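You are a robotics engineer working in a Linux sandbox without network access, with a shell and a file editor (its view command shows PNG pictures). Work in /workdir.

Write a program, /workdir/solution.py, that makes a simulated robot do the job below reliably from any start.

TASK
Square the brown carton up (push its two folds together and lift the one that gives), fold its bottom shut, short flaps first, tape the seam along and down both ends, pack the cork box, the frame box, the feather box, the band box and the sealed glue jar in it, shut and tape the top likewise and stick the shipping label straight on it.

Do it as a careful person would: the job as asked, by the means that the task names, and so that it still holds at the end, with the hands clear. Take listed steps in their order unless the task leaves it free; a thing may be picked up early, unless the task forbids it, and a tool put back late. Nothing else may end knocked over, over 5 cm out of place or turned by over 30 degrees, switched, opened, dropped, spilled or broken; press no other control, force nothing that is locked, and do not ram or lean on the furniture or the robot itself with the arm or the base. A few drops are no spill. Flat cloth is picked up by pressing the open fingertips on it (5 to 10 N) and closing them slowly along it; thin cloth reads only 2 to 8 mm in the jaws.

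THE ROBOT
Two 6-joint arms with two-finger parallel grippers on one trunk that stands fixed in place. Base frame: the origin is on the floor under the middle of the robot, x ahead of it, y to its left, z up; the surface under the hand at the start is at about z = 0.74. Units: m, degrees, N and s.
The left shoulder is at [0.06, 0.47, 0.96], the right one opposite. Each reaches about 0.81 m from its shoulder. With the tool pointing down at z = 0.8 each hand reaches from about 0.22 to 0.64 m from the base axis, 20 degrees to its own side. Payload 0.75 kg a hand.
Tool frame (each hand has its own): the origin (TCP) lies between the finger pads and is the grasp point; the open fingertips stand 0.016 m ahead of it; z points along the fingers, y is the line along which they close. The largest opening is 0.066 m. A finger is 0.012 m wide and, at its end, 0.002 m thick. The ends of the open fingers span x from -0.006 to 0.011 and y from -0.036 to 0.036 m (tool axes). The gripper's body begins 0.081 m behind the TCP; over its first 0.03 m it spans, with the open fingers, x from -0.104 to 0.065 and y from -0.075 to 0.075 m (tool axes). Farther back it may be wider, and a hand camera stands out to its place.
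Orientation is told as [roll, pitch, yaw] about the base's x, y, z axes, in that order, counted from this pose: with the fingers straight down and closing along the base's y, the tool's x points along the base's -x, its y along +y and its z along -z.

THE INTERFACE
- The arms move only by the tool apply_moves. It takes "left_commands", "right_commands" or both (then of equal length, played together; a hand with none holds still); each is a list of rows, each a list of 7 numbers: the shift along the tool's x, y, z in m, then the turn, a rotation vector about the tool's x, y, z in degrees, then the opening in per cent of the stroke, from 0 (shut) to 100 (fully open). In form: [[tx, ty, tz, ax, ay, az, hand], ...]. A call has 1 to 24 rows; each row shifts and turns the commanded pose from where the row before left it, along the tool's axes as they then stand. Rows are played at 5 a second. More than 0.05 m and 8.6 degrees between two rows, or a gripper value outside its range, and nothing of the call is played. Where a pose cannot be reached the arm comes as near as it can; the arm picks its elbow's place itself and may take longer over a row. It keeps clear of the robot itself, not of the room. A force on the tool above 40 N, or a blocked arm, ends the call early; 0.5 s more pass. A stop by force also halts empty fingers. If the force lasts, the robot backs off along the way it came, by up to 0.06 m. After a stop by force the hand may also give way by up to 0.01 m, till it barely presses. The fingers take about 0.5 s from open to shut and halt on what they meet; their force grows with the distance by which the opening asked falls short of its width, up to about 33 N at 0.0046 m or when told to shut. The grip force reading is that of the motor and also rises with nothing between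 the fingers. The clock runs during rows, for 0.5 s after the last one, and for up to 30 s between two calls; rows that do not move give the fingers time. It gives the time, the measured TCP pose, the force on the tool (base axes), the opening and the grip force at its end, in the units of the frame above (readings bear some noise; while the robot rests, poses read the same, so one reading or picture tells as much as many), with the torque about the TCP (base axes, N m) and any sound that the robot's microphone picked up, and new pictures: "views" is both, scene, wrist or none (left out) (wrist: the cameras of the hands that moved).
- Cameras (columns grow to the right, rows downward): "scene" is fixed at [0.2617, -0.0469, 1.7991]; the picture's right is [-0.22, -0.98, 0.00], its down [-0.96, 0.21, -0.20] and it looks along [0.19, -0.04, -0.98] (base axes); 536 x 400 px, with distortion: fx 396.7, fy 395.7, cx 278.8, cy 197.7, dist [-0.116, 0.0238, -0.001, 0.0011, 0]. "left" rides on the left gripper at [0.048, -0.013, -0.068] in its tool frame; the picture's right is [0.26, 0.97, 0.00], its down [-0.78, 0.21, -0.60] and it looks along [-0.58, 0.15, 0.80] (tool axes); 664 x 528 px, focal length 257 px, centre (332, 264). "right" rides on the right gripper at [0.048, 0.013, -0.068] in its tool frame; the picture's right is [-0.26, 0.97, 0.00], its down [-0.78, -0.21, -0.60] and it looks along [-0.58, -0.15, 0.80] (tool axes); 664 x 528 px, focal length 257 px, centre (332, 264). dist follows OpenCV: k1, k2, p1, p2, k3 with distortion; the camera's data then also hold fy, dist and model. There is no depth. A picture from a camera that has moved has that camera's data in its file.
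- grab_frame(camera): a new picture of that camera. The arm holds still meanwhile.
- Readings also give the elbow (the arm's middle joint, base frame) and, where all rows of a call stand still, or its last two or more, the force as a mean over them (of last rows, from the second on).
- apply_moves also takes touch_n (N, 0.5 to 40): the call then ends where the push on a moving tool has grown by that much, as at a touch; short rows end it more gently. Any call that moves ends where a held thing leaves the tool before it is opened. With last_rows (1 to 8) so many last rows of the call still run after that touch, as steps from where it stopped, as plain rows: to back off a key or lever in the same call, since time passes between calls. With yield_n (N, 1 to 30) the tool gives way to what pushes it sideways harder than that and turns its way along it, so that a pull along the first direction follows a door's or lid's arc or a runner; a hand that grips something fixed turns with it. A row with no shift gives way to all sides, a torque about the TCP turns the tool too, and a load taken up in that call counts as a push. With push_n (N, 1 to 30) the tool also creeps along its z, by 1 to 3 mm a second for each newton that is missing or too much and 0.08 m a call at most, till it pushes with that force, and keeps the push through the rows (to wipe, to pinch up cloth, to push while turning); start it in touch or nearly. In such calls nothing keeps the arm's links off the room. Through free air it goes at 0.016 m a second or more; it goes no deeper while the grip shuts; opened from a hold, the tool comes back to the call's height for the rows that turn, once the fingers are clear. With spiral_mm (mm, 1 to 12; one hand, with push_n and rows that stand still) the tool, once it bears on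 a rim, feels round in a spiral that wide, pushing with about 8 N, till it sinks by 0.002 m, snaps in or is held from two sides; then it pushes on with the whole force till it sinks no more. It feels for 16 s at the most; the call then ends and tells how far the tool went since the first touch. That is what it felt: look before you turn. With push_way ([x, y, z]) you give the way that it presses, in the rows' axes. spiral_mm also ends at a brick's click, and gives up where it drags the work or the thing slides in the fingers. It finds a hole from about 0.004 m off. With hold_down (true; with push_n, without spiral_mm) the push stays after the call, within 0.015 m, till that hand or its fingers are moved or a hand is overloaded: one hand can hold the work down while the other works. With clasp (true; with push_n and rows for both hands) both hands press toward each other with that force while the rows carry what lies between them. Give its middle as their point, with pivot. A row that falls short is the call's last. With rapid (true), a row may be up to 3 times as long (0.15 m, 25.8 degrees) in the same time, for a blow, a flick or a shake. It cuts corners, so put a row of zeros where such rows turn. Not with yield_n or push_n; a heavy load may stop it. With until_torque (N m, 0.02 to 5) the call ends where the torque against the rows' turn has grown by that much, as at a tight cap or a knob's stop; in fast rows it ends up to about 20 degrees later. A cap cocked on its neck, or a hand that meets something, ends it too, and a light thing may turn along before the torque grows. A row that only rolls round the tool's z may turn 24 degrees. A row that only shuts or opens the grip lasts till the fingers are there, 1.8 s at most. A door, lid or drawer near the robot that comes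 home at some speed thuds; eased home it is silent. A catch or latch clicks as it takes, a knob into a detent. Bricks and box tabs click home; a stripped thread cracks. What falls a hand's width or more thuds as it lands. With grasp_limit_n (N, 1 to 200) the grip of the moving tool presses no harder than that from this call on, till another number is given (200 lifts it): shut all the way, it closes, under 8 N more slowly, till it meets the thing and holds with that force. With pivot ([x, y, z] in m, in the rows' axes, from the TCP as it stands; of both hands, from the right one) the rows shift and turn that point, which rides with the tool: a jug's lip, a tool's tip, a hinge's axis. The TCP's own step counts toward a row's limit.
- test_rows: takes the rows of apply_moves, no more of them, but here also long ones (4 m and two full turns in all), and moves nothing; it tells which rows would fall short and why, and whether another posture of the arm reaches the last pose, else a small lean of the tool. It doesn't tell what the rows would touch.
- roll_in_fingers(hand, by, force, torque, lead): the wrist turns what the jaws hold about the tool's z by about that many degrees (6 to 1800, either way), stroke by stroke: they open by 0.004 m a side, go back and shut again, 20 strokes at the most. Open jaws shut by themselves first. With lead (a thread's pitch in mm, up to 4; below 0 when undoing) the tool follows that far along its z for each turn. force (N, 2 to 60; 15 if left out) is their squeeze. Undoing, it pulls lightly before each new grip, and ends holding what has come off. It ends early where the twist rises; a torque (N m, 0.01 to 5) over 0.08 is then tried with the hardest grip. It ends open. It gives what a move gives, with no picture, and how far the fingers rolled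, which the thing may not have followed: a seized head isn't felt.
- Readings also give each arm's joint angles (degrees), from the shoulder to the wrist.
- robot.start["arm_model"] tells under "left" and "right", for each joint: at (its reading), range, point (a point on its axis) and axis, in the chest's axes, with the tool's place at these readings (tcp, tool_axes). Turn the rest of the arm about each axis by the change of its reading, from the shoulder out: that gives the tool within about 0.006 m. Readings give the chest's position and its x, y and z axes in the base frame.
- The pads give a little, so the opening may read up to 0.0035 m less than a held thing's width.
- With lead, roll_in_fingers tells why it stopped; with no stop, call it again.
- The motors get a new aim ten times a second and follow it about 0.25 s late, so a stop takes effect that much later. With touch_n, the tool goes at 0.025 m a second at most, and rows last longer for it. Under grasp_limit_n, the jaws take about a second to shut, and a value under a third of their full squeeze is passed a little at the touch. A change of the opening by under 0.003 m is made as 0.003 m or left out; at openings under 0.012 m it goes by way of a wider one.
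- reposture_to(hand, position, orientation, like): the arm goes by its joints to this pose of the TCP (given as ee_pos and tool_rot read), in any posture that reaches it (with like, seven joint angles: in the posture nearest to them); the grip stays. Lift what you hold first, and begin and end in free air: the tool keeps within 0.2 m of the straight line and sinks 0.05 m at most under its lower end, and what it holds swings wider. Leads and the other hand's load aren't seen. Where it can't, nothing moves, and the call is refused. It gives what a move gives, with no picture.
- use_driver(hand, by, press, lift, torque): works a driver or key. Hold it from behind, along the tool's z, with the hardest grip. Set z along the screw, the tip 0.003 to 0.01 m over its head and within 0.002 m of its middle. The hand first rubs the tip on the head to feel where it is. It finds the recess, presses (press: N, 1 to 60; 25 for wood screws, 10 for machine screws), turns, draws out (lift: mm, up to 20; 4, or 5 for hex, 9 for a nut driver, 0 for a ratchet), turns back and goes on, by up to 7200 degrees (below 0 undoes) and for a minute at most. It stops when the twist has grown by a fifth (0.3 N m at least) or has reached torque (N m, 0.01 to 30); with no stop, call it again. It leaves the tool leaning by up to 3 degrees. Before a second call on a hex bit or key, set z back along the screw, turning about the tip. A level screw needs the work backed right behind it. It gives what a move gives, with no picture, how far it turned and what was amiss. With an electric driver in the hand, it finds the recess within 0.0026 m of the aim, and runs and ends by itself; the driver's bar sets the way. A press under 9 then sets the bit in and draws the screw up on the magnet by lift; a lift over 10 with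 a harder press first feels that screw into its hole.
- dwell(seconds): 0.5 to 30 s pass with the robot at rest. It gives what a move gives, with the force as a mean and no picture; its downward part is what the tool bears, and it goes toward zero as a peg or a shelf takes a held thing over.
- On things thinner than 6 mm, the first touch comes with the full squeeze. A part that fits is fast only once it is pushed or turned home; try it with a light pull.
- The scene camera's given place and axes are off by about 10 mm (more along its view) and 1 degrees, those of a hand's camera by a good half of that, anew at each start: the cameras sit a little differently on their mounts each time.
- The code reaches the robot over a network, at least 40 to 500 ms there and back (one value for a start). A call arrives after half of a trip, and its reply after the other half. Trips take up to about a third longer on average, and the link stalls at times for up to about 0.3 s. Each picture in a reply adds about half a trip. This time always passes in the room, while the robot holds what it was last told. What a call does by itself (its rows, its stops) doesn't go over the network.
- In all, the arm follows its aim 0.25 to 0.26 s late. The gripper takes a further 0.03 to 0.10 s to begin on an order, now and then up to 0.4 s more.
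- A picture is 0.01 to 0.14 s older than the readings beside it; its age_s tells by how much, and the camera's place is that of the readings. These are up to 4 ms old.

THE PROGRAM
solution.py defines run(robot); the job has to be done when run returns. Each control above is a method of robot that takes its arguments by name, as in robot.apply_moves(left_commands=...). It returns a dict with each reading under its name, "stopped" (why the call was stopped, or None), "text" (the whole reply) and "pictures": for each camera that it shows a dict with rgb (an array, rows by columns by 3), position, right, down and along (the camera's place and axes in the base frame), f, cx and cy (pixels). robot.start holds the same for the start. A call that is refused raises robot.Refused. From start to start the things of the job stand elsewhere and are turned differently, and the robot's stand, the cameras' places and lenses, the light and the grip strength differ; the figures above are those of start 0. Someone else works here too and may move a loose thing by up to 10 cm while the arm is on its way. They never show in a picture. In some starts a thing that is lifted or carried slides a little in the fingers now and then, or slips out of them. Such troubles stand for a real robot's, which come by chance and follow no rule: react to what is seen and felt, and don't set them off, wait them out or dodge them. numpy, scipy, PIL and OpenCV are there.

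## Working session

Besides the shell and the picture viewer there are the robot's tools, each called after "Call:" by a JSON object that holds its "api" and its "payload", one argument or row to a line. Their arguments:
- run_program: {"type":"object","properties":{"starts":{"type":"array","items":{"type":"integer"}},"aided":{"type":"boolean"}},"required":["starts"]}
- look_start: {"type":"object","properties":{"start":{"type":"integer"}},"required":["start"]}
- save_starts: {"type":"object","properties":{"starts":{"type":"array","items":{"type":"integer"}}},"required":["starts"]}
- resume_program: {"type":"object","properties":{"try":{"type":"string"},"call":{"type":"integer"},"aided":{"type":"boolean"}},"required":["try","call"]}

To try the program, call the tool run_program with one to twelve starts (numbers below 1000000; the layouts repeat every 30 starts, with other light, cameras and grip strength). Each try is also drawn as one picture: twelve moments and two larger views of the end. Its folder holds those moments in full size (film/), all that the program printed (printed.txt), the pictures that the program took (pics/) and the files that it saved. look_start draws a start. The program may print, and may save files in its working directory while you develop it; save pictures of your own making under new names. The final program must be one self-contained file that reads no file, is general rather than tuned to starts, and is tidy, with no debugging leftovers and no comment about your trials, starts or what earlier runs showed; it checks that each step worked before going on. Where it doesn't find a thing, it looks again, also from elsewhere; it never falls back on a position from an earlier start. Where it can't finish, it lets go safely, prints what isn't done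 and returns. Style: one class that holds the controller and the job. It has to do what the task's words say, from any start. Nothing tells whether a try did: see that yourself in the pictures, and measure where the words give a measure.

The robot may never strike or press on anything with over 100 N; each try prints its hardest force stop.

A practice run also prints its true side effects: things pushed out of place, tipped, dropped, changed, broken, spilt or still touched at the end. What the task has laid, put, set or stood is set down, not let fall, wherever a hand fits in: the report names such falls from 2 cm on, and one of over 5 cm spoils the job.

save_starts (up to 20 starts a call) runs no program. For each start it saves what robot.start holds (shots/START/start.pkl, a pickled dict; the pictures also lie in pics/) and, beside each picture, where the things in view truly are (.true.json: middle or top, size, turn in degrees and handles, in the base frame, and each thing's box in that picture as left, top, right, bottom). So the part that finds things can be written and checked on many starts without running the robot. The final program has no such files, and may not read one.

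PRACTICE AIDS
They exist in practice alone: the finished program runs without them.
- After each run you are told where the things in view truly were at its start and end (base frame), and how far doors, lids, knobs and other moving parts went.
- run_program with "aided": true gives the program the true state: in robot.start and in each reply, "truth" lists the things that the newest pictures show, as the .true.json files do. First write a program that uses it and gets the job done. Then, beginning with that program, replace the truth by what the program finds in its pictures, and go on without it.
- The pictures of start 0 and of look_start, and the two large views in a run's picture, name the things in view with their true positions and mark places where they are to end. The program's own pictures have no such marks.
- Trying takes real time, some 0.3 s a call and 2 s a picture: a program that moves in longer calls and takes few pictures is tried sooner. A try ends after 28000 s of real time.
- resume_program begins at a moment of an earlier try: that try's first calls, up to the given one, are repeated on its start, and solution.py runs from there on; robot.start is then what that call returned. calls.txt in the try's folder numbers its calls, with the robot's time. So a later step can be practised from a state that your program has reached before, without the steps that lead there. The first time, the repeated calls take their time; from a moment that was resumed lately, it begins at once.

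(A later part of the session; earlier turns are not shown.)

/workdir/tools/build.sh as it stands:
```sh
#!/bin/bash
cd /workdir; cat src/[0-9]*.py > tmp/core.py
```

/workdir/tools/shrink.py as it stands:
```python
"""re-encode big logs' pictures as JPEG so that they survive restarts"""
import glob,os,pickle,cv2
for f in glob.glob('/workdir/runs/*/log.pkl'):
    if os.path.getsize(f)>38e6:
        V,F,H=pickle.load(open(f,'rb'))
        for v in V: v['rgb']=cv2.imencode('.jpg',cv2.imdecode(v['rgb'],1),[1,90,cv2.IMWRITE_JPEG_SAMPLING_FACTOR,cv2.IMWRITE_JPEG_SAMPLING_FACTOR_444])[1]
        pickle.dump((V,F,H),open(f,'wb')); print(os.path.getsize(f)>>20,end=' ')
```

Call:
{"api": "run_program", "payload": {
  "starts": [71,72,43,44,45,47,48,49,50,51],
  "aided": true
}}

```text
start 71: the program ran to its end; ended at 1995 s after 816 calls; force stops 0; side effects: none; picture: runs/112_start71/film.png
truly, at the start (base frame, m): brown carton middle [0.418, -0.068, 0.742], turned -90.0 degrees; cork box middle [0.434, 0.119, 0.753], turned -174.0 degrees; brown carton inside top [0.373, -0.068, 0.818], turned -90.0 degrees; frame box middle [0.458, 0.207, 0.76], turned 165.0 degrees; feather box middle [0.346, 0.287, 0.755], turned -107.0 degrees; band box middle [0.479, 0.324, 0.754], turned -73.0 degrees; sealed glue jar middle [0.613, 0.325, 0.759], turned 22.0 degrees; shipping label middle [0.621, 0.2, 0.815], turned -74.0 degrees; brown carton left bottom flap middle [0.333, -0.038, 0.748], turned to 0.0 degrees (shut 90.0, open 0.0); brown carton front bottom flap middle [0.329, -0.068, 0.742], turned to 0.0 degrees (shut 90.0, open 0.0); brown carton left wall middle [0.418, -0.038, 0.748], turned to 2.0 degrees (shut 90.0, open 0.0); brown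 carton back bottom flap middle [0.329, -0.218, 0.751], turned to 0.0 degrees (shut 90.0, open 0.0); brown carton back wall middle [0.418, -0.218, 0.751], turned to 178.0 degrees (shut 90.0, open 0.0); brown carton left top flap middle [0.503, -0.038, 0.748], turned to 0.0 degrees (shut 90.0, open 0.0); brown carton front top flap middle [0.507, -0.068, 0.742], turned to 0.0 degrees (shut 90.0, open 0.0); brown carton back top flap middle [0.507, -0.218, 0.751], turned to 0.0 degrees (shut 90.0, open 0.0)
truly, at the end (base frame, m): shipping label middle [0.409, -0.114, 0.845], turned -133.0 degrees; glued skirt middle [0.355, -0.658, 0.781], turned 90.0 degrees; glued skirt middle [0.445, -0.658, 0.781], turned 90.0 degrees; glued skirt middle [0.4, -0.742, 0.781], turned 90.0 degrees; glued skirt middle [0.49, -0.742, 0.781], turned 90.0 degrees; glued skirt middle [0.535, -0.658, 0.781], turned 90.0 degrees; blank cork middle [0.335, -0.834, 0.757], turned -90.0 degrees; blank cork middle [0.335, -0.882, 0.757], turned -90.0 degrees; red tape gun middle [0.477, -0.392, 0.769], turned 22.0 degrees
truly, parts that move: brown carton left bottom flap turns from 90 (shut) to 0 (open) degrees: 0 at the start, 0 to 155.1 on the way, 89.7 at the end; brown carton front bottom flap turns from 90 (shut) to 0 (open) degrees: 0 at the start, -27.3 to 90.4 on the way, 90.1 at the end; brown carton left wall turns from 90 (shut) to 0 (open) degrees: 2 at the start, 2 to 135 on the way, 87.6 at the end; brown carton back bottom flap turns from 90 (shut) to 0 (open) degrees: 0 at the start, -23 to 90.4 on the way, 90 at the end; brown carton back wall turns from 90 (shut) to 0 (open) degrees: 178 at the start, 45 to 178 on the way, 92.3 at the end; brown carton left top flap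 turns from 90 (shut) to 0 (open) degrees: 0 at the start, 0 to 150.3 on the way, 90 at the end; brown carton front top flap turns from 90 (shut) to 0 (open) degrees: 0 at the start, -54.7 to 90.4 on the way, 90.4 at the end; brown carton back top flap turns from 90 (shut) to 0 (open) degrees: 0 at the start, -52.4 to 90.4 on the way, 90.2 at the end

start 72: the program ran to its end; ended at 2219 s after 942 calls; force stops 0; side effects: none; picture: runs/112_start72/film.png
truly, at the start (base frame, m): cork box middle [0.331, -0.028, 0.753], turned -124.0 degrees; brown carton inside top [0.472, -0.233, 0.819], turned -96.0 degrees; frame box middle [0.476, -0.012, 0.76], turned -116.0 degrees; feather box middle [0.335, 0.118, 0.755], turned -107.0 degrees; band box middle [0.479, 0.093, 0.754], turned 0.0 degrees; sealed glue jar middle [0.417, 0.189, 0.759], turned 98.0 degrees; shipping label middle [0.593, 0.008, 0.815], turned -96.0 degrees; brown carton left bottom flap middle [0.435, -0.199, 0.748], turned to 0.0 degrees (shut 90.0, open 0.0); brown carton front bottom flap middle [0.428, -0.228, 0.742], turned to -0.0 degrees (shut 90.0, open 0.0); label feeder middle [0.619, 0.005, 0.777], turned -96.0 degrees; brown carton back bottom flap middle [0.413, -0.377, 0.751], turned to 0.0 degrees (shut 90.0, open 0.0); brown carton left wall middle [0.52, -0.207, 0.748], turned to 2.0 degrees (shut 90.0, open 0.0); brown carton back wall middle [0.502, -0.386, 0.751], turned to 178.0 degrees (shut 90.0, open 0.0); brown carton left top flap middle [0.604, -0.216, 0.748], turned to 0.0 degrees (shut 90.0, open 0.0); brown carton front top flap middle [0.605, -0.246, 0.742], turned to -0.0 degrees (shut 90.0, open 0.0); brown carton back top flap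 middle [0.59, -0.395, 0.751], turned to 0.0 degrees (shut 90.0, open 0.0)
truly, at the end (base frame, m): brown carton middle [0.435, -0.075, 0.792], turned -41.0 degrees; shipping label middle [0.407, -0.115, 0.845], turned -132.0 degrees; glued skirt middle [0.355, -0.808, 0.781], turned 90.0 degrees; glued skirt middle [0.445, -0.808, 0.781], turned 90.0 degrees; red tape gun middle [0.521, -0.635, 0.769], turned 13.0 degrees; glued skirt middle [0.4, -0.892, 0.781], turned 90.0 degrees; glued skirt middle [0.535, -0.808, 0.781], turned 90.0 degrees; glued skirt middle [0.49, -0.892, 0.781], turned 90.0 degrees
truly, parts that move: brown carton left bottom flap turns from 90 (shut) to 0 (open) degrees: 0 at the start, -0.5 to 162.2 on the way, 89.7 at the end; brown carton front bottom flap turns from 90 (shut) to 0 (open) degrees: -0 at the start, -27.3 to 90.6 on the way, 90.3 at the end; brown carton back bottom flap turns from 90 (shut) to 0 (open) degrees: 0 at the start, -26.1 to 90.4 on the way, 90 at the end; brown carton left wall turns from 90 (shut) to 0 (open) degrees: 2 at the start, 2 to 135 on the way, 87.8 at the end; brown carton back wall turns from 90 (shut) to 0 (open) degrees: 178 at the start, 45 to 178 on the way, 92.2 at the end; brown carton left top flap turns from 90 (shut) to 0 (open) degrees: 0 at the start, 0 to 149.3 on the way, 90.7 at the end; brown carton front top flap turns from 90 (shut) to 0 (open) degrees: -0 at the start, -52.9 to 90.4 on the way, 90.4 at the end; brown carton back top flap turns from 90 (shut) to 0 (open) degrees: 0 at the start, -57.4 to 90.4 on the way, 90.2 at the end

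start 43: the program ran to its end; ended at 2084 s after 872 calls; force stops 1, the hardest at 40 N; side effects: none; picture: runs/112_start43/film.png
truly, at the start (base frame, m): brown carton middle [0.389, -0.169, 0.742], turned -68.0 degrees; cork box middle [0.409, 0.05, 0.753], turned 140.0 degrees; brown carton inside top [0.348, -0.185, 0.818], turned -68.0 degrees; frame box middle [0.42, 0.166, 0.76], turned 126.0 degrees; feather box middle [0.315, 0.196, 0.755], turned -92.0 degrees; band box middle [0.515, 0.183, 0.754], turned 170.0 degrees; sealed glue jar middle [0.661, 0.188, 0.759], turned -61.0 degrees; shipping label middle [0.584, 0.059, 0.815], turned -101.0 degrees; brown carton left wall middle [0.378, -0.141, 0.748], turned to 2.0 degrees (shut 90.0, open 0.0); brown carton left top flap middle [0.457, -0.109, 0.748], turned to 0.0 degrees (shut 90.0, open 0.0); brown carton left bottom flap middle [0.299, -0.173, 0.748], turned to 0.0 degrees (shut 90.0, open 0.0); brown carton front top flap middle [0.472, -0.135, 0.742], turned to 0.0 degrees (shut 90.0, open 0.0); brown carton front bottom flap middle [0.307, -0.202, 0.742], turned to 0.0 degrees (shut 90.0, open 0.0); brown carton back wall middle [0.446, -0.308, 0.751], turned to 178.0 degrees (shut 90.0, open 0.0); brown carton back top flap middle [0.528, -0.274, 0.751], turned to 0.0 degrees (shut 90.0, open 0.0); brown carton back bottom flap middle [0.363, -0.341, 0.751], turned to 0.0 degrees (shut 90.0, open 0.0)
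truly, at the end (base frame, m): shipping label middle [0.418, -0.099, 0.845], turned -127.0 degrees; glued skirt middle [0.355, -0.758, 0.781], turned 90.0 degrees; glued skirt middle [0.445, -0.758, 0.781], turned 90.0 degrees; glued skirt middle [0.4, -0.842, 0.781], turned 90.0 degrees; red tape gun middle [0.526, -0.506, 0.769], turned 22.0 degrees; glued skirt middle [0.535, -0.758, 0.781], turned 90.0 degrees; glued skirt middle [0.49, -0.842, 0.781], turned 90.0 degrees; blank cork middle [0.335, -0.934, 0.757], turned -90.0 degrees
truly, parts that move: brown carton left wall turns from 90 (shut) to 0 (open) degrees: 2 at the start, 2 to 135 on the way, 88.1 at the end; brown carton left top flap turns from 90 (shut) to 0 (open) degrees: 0 at the start, 0 to 153.3 on the way, 92.3 at the end; brown carton left bottom flap turns from 90 (shut) to 0 (open) degrees: 0 at the start, 0 to 151.5 on the way, 89.7 at the end; brown carton front top flap turns from 90 (shut) to 0 (open) degrees: 0 at the start, -53.9 to 90.4 on the way, 90.4 at the end; brown carton front bottom flap turns from 90 (shut) to 0 (open) degrees: 0 at the start, -26.8 to 90.4 on the way, 90 at the end; brown carton back wall turns from 90 (shut) to 0 (open) degrees: 178 at the start, 45 to 178 on the way, 91.9 at the end; brown carton back top flap turns from 90 (shut) to 0 (open) degrees: 0 at the start, -58.7 to 90.4 on the way, 90.2 at the end; brown carton back bottom flap turns from 90 (shut) to 0 (open) degrees: 0 at the start, -27.1 to 90.4 on the way, 90 at the end

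start 44: the program ran to its end; ended at 2438 s after 902 calls; force stops 3, the hardest at 52 N; side effects: none; picture: runs/112_start44/film.png
truly, at the start (base frame, m): brown carton middle [0.399, -0.072, 0.742], turned -61.0 degrees; cork box middle [0.319, 0.207, 0.753], turned -61.0 degrees; brown carton inside top [0.36, -0.093, 0.819], turned -61.0 degrees; frame box middle [0.48, 0.174, 0.76], turned 112.0 degrees; feather box middle [0.338, 0.339, 0.755], turned -30.0 degrees; band box middle [0.533, 0.287, 0.754], turned 102.0 degrees; sealed glue jar middle [0.63, 0.299, 0.759], turned 28.0 degrees; shipping label middle [0.601, 0.145, 0.815], turned -87.0 degrees; brown carton left bottom flap middle [0.31, -0.087, 0.748], turned to 0.0 degrees (shut 90.0, open 0.0); brown carton left wall middle [0.385, -0.045, 0.748], turned to 2.0 degrees (shut 90.0, open 0.0); brown carton front bottom flap middle [0.321, -0.115, 0.742], turned to -0.0 degrees (shut 90.0, open 0.0); brown carton left top flap middle [0.459, -0.004, 0.748], turned to 0.0 degrees (shut 90.0, open 0.0); brown carton front top flap middle [0.477, -0.029, 0.742], turned to -0.0 degrees (shut 90.0, open 0.0); brown carton back wall middle [0.472, -0.203, 0.751], turned to 178.0 degrees (shut 90.0, open 0.0); brown carton back bottom flap middle [0.394, -0.246, 0.751], turned to 0.0 degrees (shut 90.0, open 0.0); brown carton back top flap middle [0.549, -0.16, 0.751], turned to 0.0 degrees (shut 90.0, open 0.0)
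truly, at the end (base frame, m): brown carton middle [0.443, -0.078, 0.792], turned -43.0 degrees; shipping label middle [0.413, -0.114, 0.845], turned -134.0 degrees; glued skirt middle [0.355, -0.658, 0.781], turned 90.0 degrees; glued skirt middle [0.445, -0.658, 0.781], turned 90.0 degrees; glued skirt middle [0.4, -0.742, 0.781], turned 90.0 degrees; glued skirt middle [0.49, -0.742, 0.781], turned 90.0 degrees; glued skirt middle [0.535, -0.658, 0.781], turned 90.0 degrees; blank cork middle [0.335, -0.834, 0.757], turned -90.0 degrees; red tape gun middle [0.515, -0.44, 0.769], turned -15.0 degrees; blank cork middle [0.335, -0.882, 0.757], turned -90.0 degrees
truly, parts that move: brown carton left bottom flap turns from 90 (shut) to 0 (open) degrees: 0 at the start, -0.6 to 151.6 on the way, 89.7 at the end; brown carton left wall turns from 90 (shut) to 0 (open) degrees: 2 at the start, 2 to 135 on the way, 88.2 at the end; brown carton front bottom flap turns from 90 (shut) to 0 (open) degrees: -0 at the start, -28.7 to 90.4 on the way, 90 at the end; brown carton left top flap turns from 90 (shut) to 0 (open) degrees: 0 at the start, 0 to 149.5 on the way, 90.6 at the end; brown carton front top flap turns from 90 (shut) to 0 (open) degrees: -0 at the start, -54.9 to 90.4 on the way, 90.4 at the end; brown carton back wall turns from 90 (shut) to 0 (open) degrees: 178 at the start, 45 to 178 on the way, 91.8 at the end; brown carton back bottom flap turns from 90 (shut) to 0 (open) degrees: 0 at the start, -24.7 to 90.4 on the way, 90 at the end; brown carton back top flap turns from 90 (shut) to 0 (open) degrees: 0 at the start, -55.3 to 90.4 on the way, 90.2 at the end

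start 45: the program ran to its end; ended at 2010 s after 832 calls; force stops 0; side effects: none; picture: runs/112_start45/film.png
truly, at the start (base frame, m): brown carton middle [0.501, -0.216, 0.742], turned -78.0 degrees; cork box middle [0.399, 0.009, 0.753], turned 63.0 degrees; brown carton inside top [0.458, -0.225, 0.818], turned -78.0 degrees; frame box middle [0.516, 0.007, 0.76], turned -82.0 degrees; feather box middle [0.366, 0.134, 0.755], turned -48.0 degrees; band box middle [0.465, 0.191, 0.754], turned 111.0 degrees; sealed glue jar middle [0.578, 0.212, 0.759], turned -71.0 degrees; shipping label middle [0.603, 0.091, 0.815], turned -94.0 degrees; brown carton left bottom flap middle [0.412, -0.204, 0.748], turned to 0.0 degrees (shut 90.0, open 0.0); brown carton front bottom flap middle [0.415, -0.234, 0.742], turned to 0.0 degrees (shut 90.0, open 0.0); brown carton left wall middle [0.495, -0.186, 0.748], turned to 2.0 degrees (shut 90.0, open 0.0); brown carton back bottom flap middle [0.445, -0.381, 0.751], turned to 0.0 degrees (shut 90.0, open 0.0); brown carton left top flap middle [0.578, -0.169, 0.748], turned to 0.0 degrees (shut 90.0, open 0.0); brown carton back wall middle [0.532, -0.362, 0.751], turned to 178.0 degrees (shut 90.0, open 0.0); brown carton front top flap middle [0.588, -0.198, 0.742], turned to 0.0 degrees (shut 90.0, open 0.0); brown carton back top flap middle [0.619, -0.344, 0.751], turned to 0.0 degrees (shut 90.0, open 0.0)
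truly, at the end (base frame, m): brown carton middle [0.445, -0.075, 0.792], turned -41.0 degrees; shipping label middle [0.415, -0.112, 0.845], turned -131.0 degrees; glued skirt middle [0.405, -0.808, 0.781], turned 90.0 degrees; glued skirt middle [0.495, -0.808, 0.781], turned 90.0 degrees; red tape gun middle [0.555, -0.646, 0.769], turned 4.0 degrees; glued skirt middle [0.45, -0.892, 0.781], turned 90.0 degrees; glued skirt middle [0.585, -0.808, 0.781], turned 90.0 degrees
truly, parts that move: brown carton left bottom flap turns from 90 (shut) to 0 (open) degrees: 0 at the start, 0 to 150.1 on the way, 89.7 at the end; brown carton front bottom flap turns from 90 (shut) to 0 (open) degrees: 0 at the start, -24.8 to 90.4 on the way, 90.2 at the end; brown carton left wall turns from 90 (shut) to 0 (open) degrees: 2 at the start, 2 to 135 on the way, 88.1 at the end; brown carton back bottom flap turns from 90 (shut) to 0 (open) degrees: 0 at the start, -28.9 to 90.5 on the way, 90 at the end; brown carton left top flap turns from 90 (shut) to 0 (open) degrees: 0 at the start, 0 to 157.6 on the way, 93.6 at the end; brown carton back wall turns from 90 (shut) to 0 (open) degrees: 178 at the start, 45 to 178 on the way, 91.9 at the end; brown carton front top flap turns from 90 (shut) to 0 (open) degrees: 0 at the start, -53.5 to 90.5 on the way, 90.5 at the end; brown carton back top flap turns from 90 (shut) to 0 (open) degrees: 0 at the start, -56.6 to 90.4 on the way, 90.2 at the end

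start 47: the program ran to its end; ended at 1768 s after 751 calls; force stops 0; side effects: none; picture: runs/112_start47/film.png
truly, at the start (base frame, m): brown carton middle [0.461, -0.116, 0.742], turned -70.0 degrees; cork box middle [0.434, 0.066, 0.753], turned 18.0 degrees; brown carton inside top [0.419, -0.131, 0.819], turned -70.0 degrees; frame box middle [0.502, 0.197, 0.76], turned -180.0 degrees; feather box middle [0.39, 0.246, 0.755], turned 103.0 degrees; band box middle [0.501, 0.303, 0.754], turned -159.0 degrees; sealed glue jar middle [0.559, 0.069, 0.759], turned 98.0 degrees; shipping label middle [0.616, 0.181, 0.815], turned -80.0 degrees; brown carton left bottom flap middle [0.37, -0.117, 0.748], turned to 0.0 degrees (shut 90.0, open 0.0); brown carton front bottom flap middle [0.377, -0.147, 0.742], turned to -0.0 degrees (shut 90.0, open 0.0); label feeder middle [0.641, 0.186, 0.777], turned -80.0 degrees; brown carton left wall middle [0.45, -0.087, 0.748], turned to 2.0 degrees (shut 90.0, open 0.0); brown carton back bottom flap middle [0.429, -0.287, 0.751], turned to 0.0 degrees (shut 90.0, open 0.0); brown carton left top flap middle [0.53, -0.058, 0.748], turned to 0.0 degrees (shut 90.0, open 0.0); brown carton back wall middle [0.513, -0.256, 0.751], turned to 178.0 degrees (shut 90.0, open 0.0); brown carton front top flap middle [0.544, -0.085, 0.742], turned to -0.0 degrees (shut 90.0, open 0.0)
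truly, at the end (base frame, m): shipping label middle [0.411, -0.117, 0.845], turned -130.0 degrees; glued skirt middle [0.405, -0.708, 0.781], turned 90.0 degrees; glued skirt middle [0.495, -0.708, 0.781], turned 90.0 degrees; red tape gun middle [0.545, -0.504, 0.769], turned -20.0 degrees; glued skirt middle [0.585, -0.708, 0.781], turned 90.0 degrees; blank cork middle [0.385, -0.884, 0.757], turned -90.0 degrees; blank cork middle [0.385, -0.932, 0.757], turned -90.0 degrees
truly, parts that move: brown carton left bottom flap turns from 90 (shut) to 0 (open) degrees: 0 at the start, 0 to 151 on the way, 89.7 at the end; brown carton front bottom flap turns from 90 (shut) to 0 (open) degrees: -0 at the start, -27.1 to 90.4 on the way, 90.2 at the end; brown carton left wall turns from 90 (shut) to 0 (open) degrees: 2 at the start, 2 to 135 on the way, 88.2 at the end; brown carton back bottom flap turns from 90 (shut) to 0 (open) degrees: 0 at the start, -25.9 to 90.4 on the way, 90 at the end; brown carton left top flap turns from 90 (shut) to 0 (open) degrees: 0 at the start, 0 to 151.7 on the way, 90.3 at the end; brown carton back wall turns from 90 (shut) to 0 (open) degrees: 178 at the start, 45 to 178 on the way, 91.8 at the end; brown carton front top flap turns from 90 (shut) to 0 (open) degrees: -0 at the start, -55.5 to 90.4 on the way, 90.4 at the end; brown carton back top flap turns from 90 (shut) to 0 (open) degrees: 0 at the start, -54.1 to 90.4 on the way, 90.2 at the end

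start 48: the program ran to its end; ended at 2132 s after 827 calls; force stops 0; side effects: none; picture: runs/112_start48/film.png
truly, at the start (base frame, m): brown carton middle [0.395, -0.103, 0.742], turned -82.0 degrees; cork box middle [0.434, 0.211, 0.753], turned 157.0 degrees; brown carton inside top [0.351, -0.11, 0.818], turned -82.0 degrees; frame box middle [0.396, 0.093, 0.76], turned -118.0 degrees; feather box middle [0.329, 0.315, 0.755], turned -69.0 degrees; band box middle [0.3, 0.165, 0.754], turned 79.0 degrees; sealed glue jar middle [0.539, 0.311, 0.759], turned -180.0 degrees; shipping label middle [0.613, 0.198, 0.815], turned -94.0 degrees; brown carton left wall middle [0.39, -0.074, 0.748], turned to 2.0 degrees (shut 90.0, open 0.0); brown carton left bottom flap middle [0.306, -0.086, 0.748], turned to 0.0 degrees (shut 90.0, open 0.0); brown carton front bottom flap middle [0.307, -0.116, 0.742], turned to 0.0 degrees (shut 90.0, open 0.0); brown carton left top flap middle [0.475, -0.062, 0.748], turned to 0.0 degrees (shut 90.0, open 0.0); brown carton front top flap middle [0.483, -0.091, 0.742], turned to 0.0 degrees (shut 90.0, open 0.0); brown carton back wall middle [0.416, -0.252, 0.751], turned to 178.0 degrees (shut 90.0, open 0.0); brown carton back bottom flap middle [0.328, -0.264, 0.751], turned to 0.0 degrees (shut 90.0, open 0.0); brown carton back top flap middle [0.504, -0.239, 0.751], turned to 0.0 degrees (shut 90.0, open 0.0)
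truly, at the end (base frame, m): brown carton middle [0.437, -0.072, 0.792], turned -40.0 degrees; shipping label middle [0.41, -0.11, 0.845], turned -129.0 degrees; glued skirt middle [0.355, -0.658, 0.781], turned 90.0 degrees; glued skirt middle [0.445, -0.658, 0.781], turned 90.0 degrees; glued skirt middle [0.4, -0.742, 0.781], turned 90.0 degrees; glued skirt middle [0.49, -0.742, 0.781], turned 90.0 degrees; glued skirt middle [0.535, -0.658, 0.781], turned 90.0 degrees; blank cork middle [0.335, -0.834, 0.757], turned -90.0 degrees; red tape gun middle [0.507, -0.5, 0.769], turned 9.0 degrees; blank cork middle [0.335, -0.882, 0.757], turned -90.0 degrees
truly, parts that move: brown carton left wall turns from 90 (shut) to 0 (open) degrees: 2 at the start, 2 to 135 on the way, 88.2 at the end; brown carton left bottom flap turns from 90 (shut) to 0 (open) degrees: 0 at the start, 0 to 153.9 on the way, 89.7 at the end; brown carton front bottom flap turns from 90 (shut) to 0 (open) degrees: 0 at the start, -26.2 to 90.5 on the way, 90 at the end; brown carton left top flap turns from 90 (shut) to 0 (open) degrees: 0 at the start, 0 to 150.6 on the way, 91.4 at the end; brown carton front top flap turns from 90 (shut) to 0 (open) degrees: 0 at the start, -54.4 to 90.4 on the way, 90.4 at the end; brown carton back wall turns from 90 (shut) to 0 (open) degrees: 178 at the start, 45 to 178 on the way, 91.8 at the end; brown carton back bottom flap turns from 90 (shut) to 0 (open) degrees: 0 at the start, -26.9 to 90.4 on the way, 90 at the end; brown carton back top flap turns from 90 (shut) to 0 (open) degrees: 0 at the start, -57.1 to 90.3 on the way, 90.2 at the end

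start 49: the program ran to its end; ended at 1711 s after 745 calls; force stops 0; side effects: none; picture: runs/112_start49/film.png
truly, at the start (base frame, m): cork box middle [0.358, 0.085, 0.753], turned 60.0 degrees; brown carton inside top [0.457, -0.099, 0.819], turned -92.0 degrees; frame box middle [0.492, 0.194, 0.76], turned -75.0 degrees; feather box middle [0.337, 0.353, 0.755], turned 19.0 degrees; band box middle [0.542, 0.35, 0.754], turned -38.0 degrees; sealed glue jar middle [0.36, 0.245, 0.759], turned 150.0 degrees; shipping label middle [0.599, 0.192, 0.815], turned -106.0 degrees; brown carton left bottom flap middle [0.418, -0.067, 0.748], turned to 0.0 degrees (shut 90.0, open 0.0); brown carton front bottom flap middle [0.413, -0.097, 0.742], turned to -0.0 degrees (shut 90.0, open 0.0); brown carton back bottom flap middle [0.408, -0.247, 0.751], turned to 0.0 degrees (shut 90.0, open 0.0); brown carton left wall middle [0.503, -0.07, 0.748], turned to 2.0 degrees (shut 90.0, open 0.0); brown carton back wall middle [0.497, -0.25, 0.751], turned to 178.0 degrees (shut 90.0, open 0.0); brown carton left top flap middle [0.587, -0.073, 0.748], turned to 0.0 degrees (shut 90.0, open 0.0); brown carton front top flap middle [0.59, -0.103, 0.742], turned to -0.0 degrees (shut 90.0, open 0.0); brown carton back top flap middle [0.586, -0.253, 0.751], turned to 0.0 degrees (shut 90.0, open 0.0); red tape gun middle [0.477, -0.424, 0.769], turned -8.0 degrees
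truly, at the end (base frame, m): brown carton middle [0.433, -0.072, 0.792], turned -41.0 degrees; shipping label middle [0.404, -0.11, 0.845], turned -132.0 degrees; glued skirt middle [0.355, -0.658, 0.781], turned 90.0 degrees; glued skirt middle [0.445, -0.658, 0.781], turned 90.0 degrees; glued skirt middle [0.4, -0.742, 0.781], turned 90.0 degrees; glued skirt middle [0.49, -0.742, 0.781], turned 90.0 degrees; glued skirt middle [0.535, -0.658, 0.781], turned 90.0 degrees; blank cork middle [0.335, -0.834, 0.757], turned -90.0 degrees; red tape gun middle [0.48, -0.422, 0.769], turned -9.0 degrees; blank cork middle [0.335, -0.882, 0.757], turned -90.0 degrees
truly, parts that move: brown carton left bottom flap turns from 90 (shut) to 0 (open) degrees: 0 at the start, 0 to 156.4 on the way, 89.7 at the end; brown carton front bottom flap turns from 90 (shut) to 0 (open) degrees: -0 at the start, -26.9 to 90.6 on the way, 90.2 at the end; brown carton back bottom flap turns from 90 (shut) to 0 (open) degrees: 0 at the start, -26.9 to 90.6 on the way, 90 at the end; brown carton left wall turns from 90 (shut) to 0 (open) degrees: 2 at the start, 2 to 135 on the way, 88.1 at the end; brown carton back wall turns from 90 (shut) to 0 (open) degrees: 178 at the start, 45 to 178 on the way, 91.9 at the end; brown carton left top flap turns from 90 (shut) to 0 (open) degrees: 0 at the start, 0 to 148 on the way, 90.2 at the end; brown carton front top flap turns from 90 (shut) to 0 (open) degrees: -0 at the start, -51.4 to 90.4 on the way, 90.4 at the end; brown carton back top flap turns from 90 (shut) to 0 (open) degrees: 0 at the start, -56.3 to 90.4 on the way, 90.2 at the end

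start 50: the program ran to its end; ended at 1775 s after 747 calls; force stops 0; side effects: none; picture: runs/112_start50/film.png
truly, at the start (base frame, m): brown carton middle [0.43, -0.105, 0.742], turned -90.0 degrees; cork box middle [0.387, 0.106, 0.753], turned -45.0 degrees; brown carton inside top [0.385, -0.105, 0.818], turned -90.0 degrees; frame box middle [0.477, 0.14, 0.76], turned -98.0 degrees; feather box middle [0.357, 0.259, 0.755], turned 49.0 degrees; band box middle [0.445, 0.271, 0.754], turned 85.0 degrees; sealed glue jar middle [0.562, 0.236, 0.759], turned -49.0 degrees; shipping label middle [0.585, 0.12, 0.815], turned -90.0 degrees; brown carton left bottom flap middle [0.345, -0.075, 0.748], turned to 0.0 degrees (shut 90.0, open 0.0); brown carton front bottom flap middle [0.341, -0.105, 0.742], turned to 0.0 degrees (shut 90.0, open 0.0); brown carton left wall middle [0.43, -0.075, 0.748], turned to 2.0 degrees (shut 90.0, open 0.0); brown carton back bottom flap middle [0.341, -0.255, 0.751], turned to 0.0 degrees (shut 90.0, open 0.0); brown carton back wall middle [0.43, -0.255, 0.751], turned to 178.0 degrees (shut 90.0, open 0.0); brown carton left top flap middle [0.515, -0.075, 0.748], turned to 0.0 degrees (shut 90.0, open 0.0); brown carton front top flap middle [0.519, -0.105, 0.742], turned to 0.0 degrees (shut 90.0, open 0.0); brown carton back top flap middle [0.519, -0.255, 0.751], turned to 0.0 degrees (shut 90.0, open 0.0)
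truly, at the end (base frame, m): brown carton middle [0.432, -0.077, 0.792], turned -42.0 degrees; shipping label middle [0.404, -0.111, 0.845], turned -133.0 degrees; glued skirt middle [0.355, -0.708, 0.781], turned 90.0 degrees; glued skirt middle [0.445, -0.708, 0.781], turned 90.0 degrees; glued skirt middle [0.4, -0.792, 0.781], turned 90.0 degrees; red tape gun middle [0.465, -0.526, 0.769], turned 9.0 degrees; glued skirt middle [0.535, -0.708, 0.781], turned 90.0 degrees; glued skirt middle [0.49, -0.792, 0.781], turned 90.0 degrees; blank cork middle [0.335, -0.884, 0.757], turned -90.0 degrees; blank cork middle [0.335, -0.932, 0.757], turned -90.0 degrees
truly, parts that move: brown carton left bottom flap turns from 90 (shut) to 0 (open) degrees: 0 at the start, 0 to 151.6 on the way, 89.7 at the end; brown carton front bottom flap turns from 90 (shut) to 0 (open) degrees: 0 at the start, -25.4 to 90.5 on the way, 90.2 at the end; brown carton left wall turns from 90 (shut) to 0 (open) degrees: 2 at the start, 2 to 135 on the way, 89.1 at the end; brown carton back bottom flap turns from 90 (shut) to 0 (open) degrees: 0 at the start, -28.5 to 90.5 on the way, 90 at the end; brown carton back wall turns from 90 (shut) to 0 (open) degrees: 178 at the start, 45 to 178 on the way, 90.9 at the end; brown carton left top flap turns from 90 (shut) to 0 (open) degrees: 0 at the start, 0 to 150.7 on the way, 90.8 at the end; brown carton front top flap turns from 90 (shut) to 0 (open) degrees: 0 at the start, -54.2 to 90.4 on the way, 90.4 at the end; brown carton back top flap turns from 90 (shut) to 0 (open) degrees: 0 at the start, -57 to 90.4 on the way, 90.2 at the end

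start 51: the program ran to its end; ended at 1855 s after 798 calls; force stops 0; side effects: none; picture: runs/112_start51/film.png
truly, at the start (base frame, m): brown carton middle [0.417, -0.169, 0.742], turned -103.0 degrees; cork box middle [0.305, 0.04, 0.753], turned -74.0 degrees; brown carton inside top [0.373, -0.16, 0.819], turned -103.0 degrees; frame box middle [0.434, 0.083, 0.76], turned 41.0 degrees; feather box middle [0.301, 0.159, 0.755], turned 0.0 degrees; band box middle [0.59, 0.255, 0.754], turned -108.0 degrees; sealed glue jar middle [0.471, 0.25, 0.759], turned -31.0 degrees; shipping label middle [0.556, 0.026, 0.815], turned -73.0 degrees; brown carton left bottom flap middle [0.341, -0.121, 0.748], turned to 0.0 degrees (shut 90.0, open 0.0); brown carton front bottom flap middle [0.33, -0.15, 0.742], turned to -0.0 degrees (shut 90.0, open 0.0); brown carton left wall middle [0.423, -0.14, 0.748], turned to 2.0 degrees (shut 90.0, open 0.0); brown carton back bottom flap middle [0.297, -0.296, 0.751], turned to 0.0 degrees (shut 90.0, open 0.0); brown carton left top flap middle [0.506, -0.159, 0.748], turned to 0.0 degrees (shut 90.0, open 0.0); brown carton back wall middle [0.384, -0.316, 0.751], turned to 178.0 degrees (shut 90.0, open 0.0); brown carton front top flap middle [0.503, -0.189, 0.742], turned to -0.0 degrees (shut 90.0, open 0.0); label feeder middle [0.581, 0.033, 0.777], turned -73.0 degrees
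truly, at the end (base frame, m): brown carton middle [0.433, -0.075, 0.792], turned -40.0 degrees; shipping label middle [0.406, -0.113, 0.845], turned -130.0 degrees; glued skirt middle [0.305, -0.758, 0.781], turned 90.0 degrees; glued skirt middle [0.395, -0.758, 0.781], turned 90.0 degrees; red tape gun middle [0.46, -0.579, 0.769], turned 19.0 degrees; glued skirt middle [0.485, -0.758, 0.781], turned 90.0 degrees; glued skirt middle [0.35, -0.842, 0.781], turned 90.0 degrees; glued skirt middle [0.44, -0.842, 0.781], turned 90.0 degrees; blank cork middle [0.285, -0.934, 0.757], turned -90.0 degrees
truly, parts that move: brown carton left bottom flap turns from 90 (shut) to 0 (open) degrees: 0 at the start, 0 to 155.6 on the way, 89.8 at the end; brown carton front bottom flap turns from 90 (shut) to 0 (open) degrees: -0 at the start, -27.3 to 90.7 on the way, 90 at the end; brown carton left wall turns from 90 (shut) to 0 (open) degrees: 2 at the start, 2 to 135 on the way, 88.7 at the end; brown carton back bottom flap turns from 90 (shut) to 0 (open) degrees: 0 at the start, -27 to 90.7 on the way, 90.1 at the end; brown carton left top flap turns from 90 (shut) to 0 (open) degrees: 0 at the start, 0 to 158 on the way, 95.5 at the end; brown carton back wall turns from 90 (shut) to 0 (open) degrees: 178 at the start, 45 to 178 on the way, 91.3 at the end; brown carton front top flap turns from 90 (shut) to 0 (open) degrees: -0 at the start, -54 to 90.6 on the way, 90.6 at the end; brown carton back top flap turns from 90 (shut) to 0 (open) degrees: 0 at the start, -55 to 90.5 on the way, 90.3 at the end
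```

```bash
cd /workdir && python3 tools/shrink.py 2>&1 | tail -3; cat tools/sum.sh; tools/sum.sh | head -120
```

```text
22 21 23 22 21 19 20 19 18 20 #!/bin/bash
# sum.sh [max lines per run] : mishaps of the last run call
cd /workdir; n=$(ls runs | tail -1 | cut -d_ -f1); for d in runs/${N:-$n}_*; do echo "== ${d#runs/} steps $(grep ^STEP $d/printed.txt | sed 's/STEP \([0-9]*\).* call \([0-9]*\).*/\1:\2/' | tr '\n' ' ') $(grep -c '^ALL DONE' $d/printed.txt | sed 's/1/DONE/;s/0/FAILED/')"; sed 's/ *$//' $d/printed.txt | grep -E "^Mishap|MISHAP|^ERR|^While" | sed 's/ play:[0-9]*//;s/ send:[0-9]*//;s/; the commanded pose is now the measured one//' | head -${1:-6} | cut -c1-${2:-210}; done
== 112_start43 steps 0:0 1:60 2:120 3:152 4:196 5:279 6:384 7:428 8:472 9:517 10:563 11:608 12:661 13:807 14:843  DONE
Mishap: the long flaps do not stay spread.
  344 MISHAP turn_over:2150 at 381,-189,793/-81 nz90 err -1,1,1/-0.5 sq 88(92) bb90 bt-29 ft-24 l e1,0,-2 F-0,-0,-4 r e-1,-1,0 F2,0,-5
Mishap: a move ended early (stopped in row 24 (right hand): the force on the tool passed its limit at 40 N (the readings are from after the stop)).
  686 MISHAP seal:2058 fold_long_flaps:1825 at 429,-142,794/-35 nz90 err -33,13,1/-3.0 sq 88(91) bb90 rb90 bt4 ft19 lt92 rt87 l e0,0,0 F-2,4,1 r e0,0,0 F-4,-3,7
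== 112_start44 steps 0:0 1:60 2:207 3:240 4:285 5:368 6:434 7:478 8:523 9:573 10:665 11:709 12:761 13:842 14:876  DONE
Mishap: a move ended early (stopped in row 6 (right hand): the force on the tool passed its limit at 49 N (the readings are from after the stop)).
  107 MISHAP open_carton:1483 lift_fold:1513 go:704 at 436,-131,742/-113 nz0 err 1,0,-0/0.0 sq 2(2)  l e0,0,0 F-1,3,4 r e0,0,0 F-3,-2,7
Mishap: a move ended early (stopped in row 5 (right hand): the force on the tool passed its limit at 48 N (the readings are from after the stop)).
  136 MISHAP open_carton:1483 lift_fold:1513 go:704 at 441,-136,742/-113 nz-0 err 2,0,-5/-0.1 sq 2(2)  l e0,0,0 F0,2,4 r e0,0,0 F-4,-2,7
Mishap: a move ended early (stopped in row 5 (right hand): the force on the tool passed its limit at 52 N (the readings are from after the stop)).
  165 MISHAP open_carton:1483 lift_fold:1513 go:704 at 445,-141,742/-114 nz0 err 2,1,-5/-0.1 sq 2(2)  l e0,0,0 F-2,1,4 r e0,0,0 F-4,-4,8
== 112_start45 steps 0:0 1:60 2:162 3:195 4:259 5:341 6:406 7:430 8:474 9:524 10:570 11:616 12:689 13:771 14:806  DONE
== 112_start47 steps 0:0 1:60 2:107 3:141 4:183 5:264 6:329 7:373 8:417 9:463 10:509 11:553 12:606 13:690 14:725  DONE
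== 112_start48 steps 0:0 1:60 2:119 3:152 4:195 5:281 6:406 7:451 8:495 9:540 10:587 11:631 12:683 13:767 14:801  DONE
Mishap: the long flaps do not stay spread.
  366 MISHAP turn_over:2150 at 382,-182,791/-79 nz90 err -3,-0,0/-0.6 sq 88(91) bb90 bt-29 ft-24 l e0,3,-4 F-0,0,-4 r e-0,1,2 F2,1,-6
== 112_start49 steps 0:0 1:60 2:94 3:128 4:194 5:276 6:342 7:365 8:413 9:459 10:504 11:550 12:602 13:685 14:719  DONE
== 112_start50 steps 0:0 1:60 2:106 3:139 4:179 5:264 6:329 7:373 8:416 9:460 10:507 11:551 12:603 13:686 14:721  DONE
== 112_start51 steps 0:0 1:61 2:140 3:172 4:218 5:301 6:367 7:415 8:460 9:504 10:553 11:597 12:650 13:732 14:769  DONE
== 112_start71 steps 0:0 1:60 2:106 3:140 4:185 5:269 6:349 7:393 8:437 9:483 10:574 11:618 12:671 13:756 14:790  DONE
Mishap: a pose is out of reach.
  311 MISHAP turn_over:2145 stand_up:1601 take_flap:1566 go:704 at 381,-72,822/116 nz-0 err 1,-3,-1/0.2 sq 88(95) bb90 rb90 r e0,0,0 F-1,-6,4
Mishap: a move ended early (stopped in row 8 (right hand): the held thing left the tool).
  517 MISHAP pack:2207 pick:1213 go_by:707 go:704 at 381,-186,796/-81 nz90 err 2,-1,-1/-0.4 sq 88(92) lb90 fb90 bb90 ft-30 bt-28 r e0,0,0 F0,1,-0
== 112_start72 steps 0:0 1:60 2:148 3:182 4:323 5:407 6:473 7:520 8:542 9:635 10:681 11:727 12:779 13:863 14:900  DONE
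Mishap: the short flaps do not stay down.
  268 MISHAP fold_short_flaps:1797 at 380,-139,865/142 nz-90 err 0,1,0/0.1 sq 88(88) fb-12 lb99 rb89 bb-11 l e-1,-0,-0 F-8,10,-5 r e-0,-0,-5 F-11,-5,-4
```

```bash
cd /workdir && cat tools/final.sh; cat tools/pr.sh; cat tools/mk.sh; ls; ls -t runs 2>/dev/null | head -3; wc -l src/*
```

```text
#!/bin/bash
# the clean program: the sources without their traces
cd /workdir; tools/build.sh; grep -v '^ *self\.trace(' tmp/core.py > solution.py; python3 -m py_compile solution.py && grep -c trace solution.py; wc -l solution.py
#!/bin/bash
# pr.sh run from to
sed 's/ *$//' /workdir/runs/$1/printed.txt | awk -v a=$2 -v b=$3 '($1+0>=a && $1+0<=b) || ($1=="NOTE" && $2>=a && $2<=b)' | cut -c1-${W:-170}
#!/bin/bash
# mk.sh [stop] [run step]   (env RETRY=1)
cd /workdir; tools/build.sh; cat tmp/core.py src/dev.py > solution.py; echo "STOP=${1:-99}; RETRY=${RETRY:-0}" >> solution.py
if [ -n "$2" ]; then python3 -c "
import pickle,zlib,sys
m=pickle.load(open('runs/$2/marks.pkl','rb'))[$3]; print('STATE=',repr(zlib.compress(pickle.dumps(m)))); print('resume at call',m[1],file=sys.stderr)" >> solution.py; fi
python3 -m py_compile solution.py
__pycache__
exp
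old
pics
runs
shots
solution.py
src
start0
tmp
tools
112_start44
112_start72
112_start43
    26 src/00_head.py
   155 src/10_geom.py
   216 src/20_shapes.py
   144 src/30_image.py
   369 src/40_motion.py
   282 src/50_vision.py
   182 src/60_goods.py
   171 src/70_setup.py
   145 src/72_stand.py
   379 src/74_shut.py
   147 src/76_pack.py
   103 src/78_label.py
    97 src/90_run.py
    92 src/dev.py
  2508 total
```

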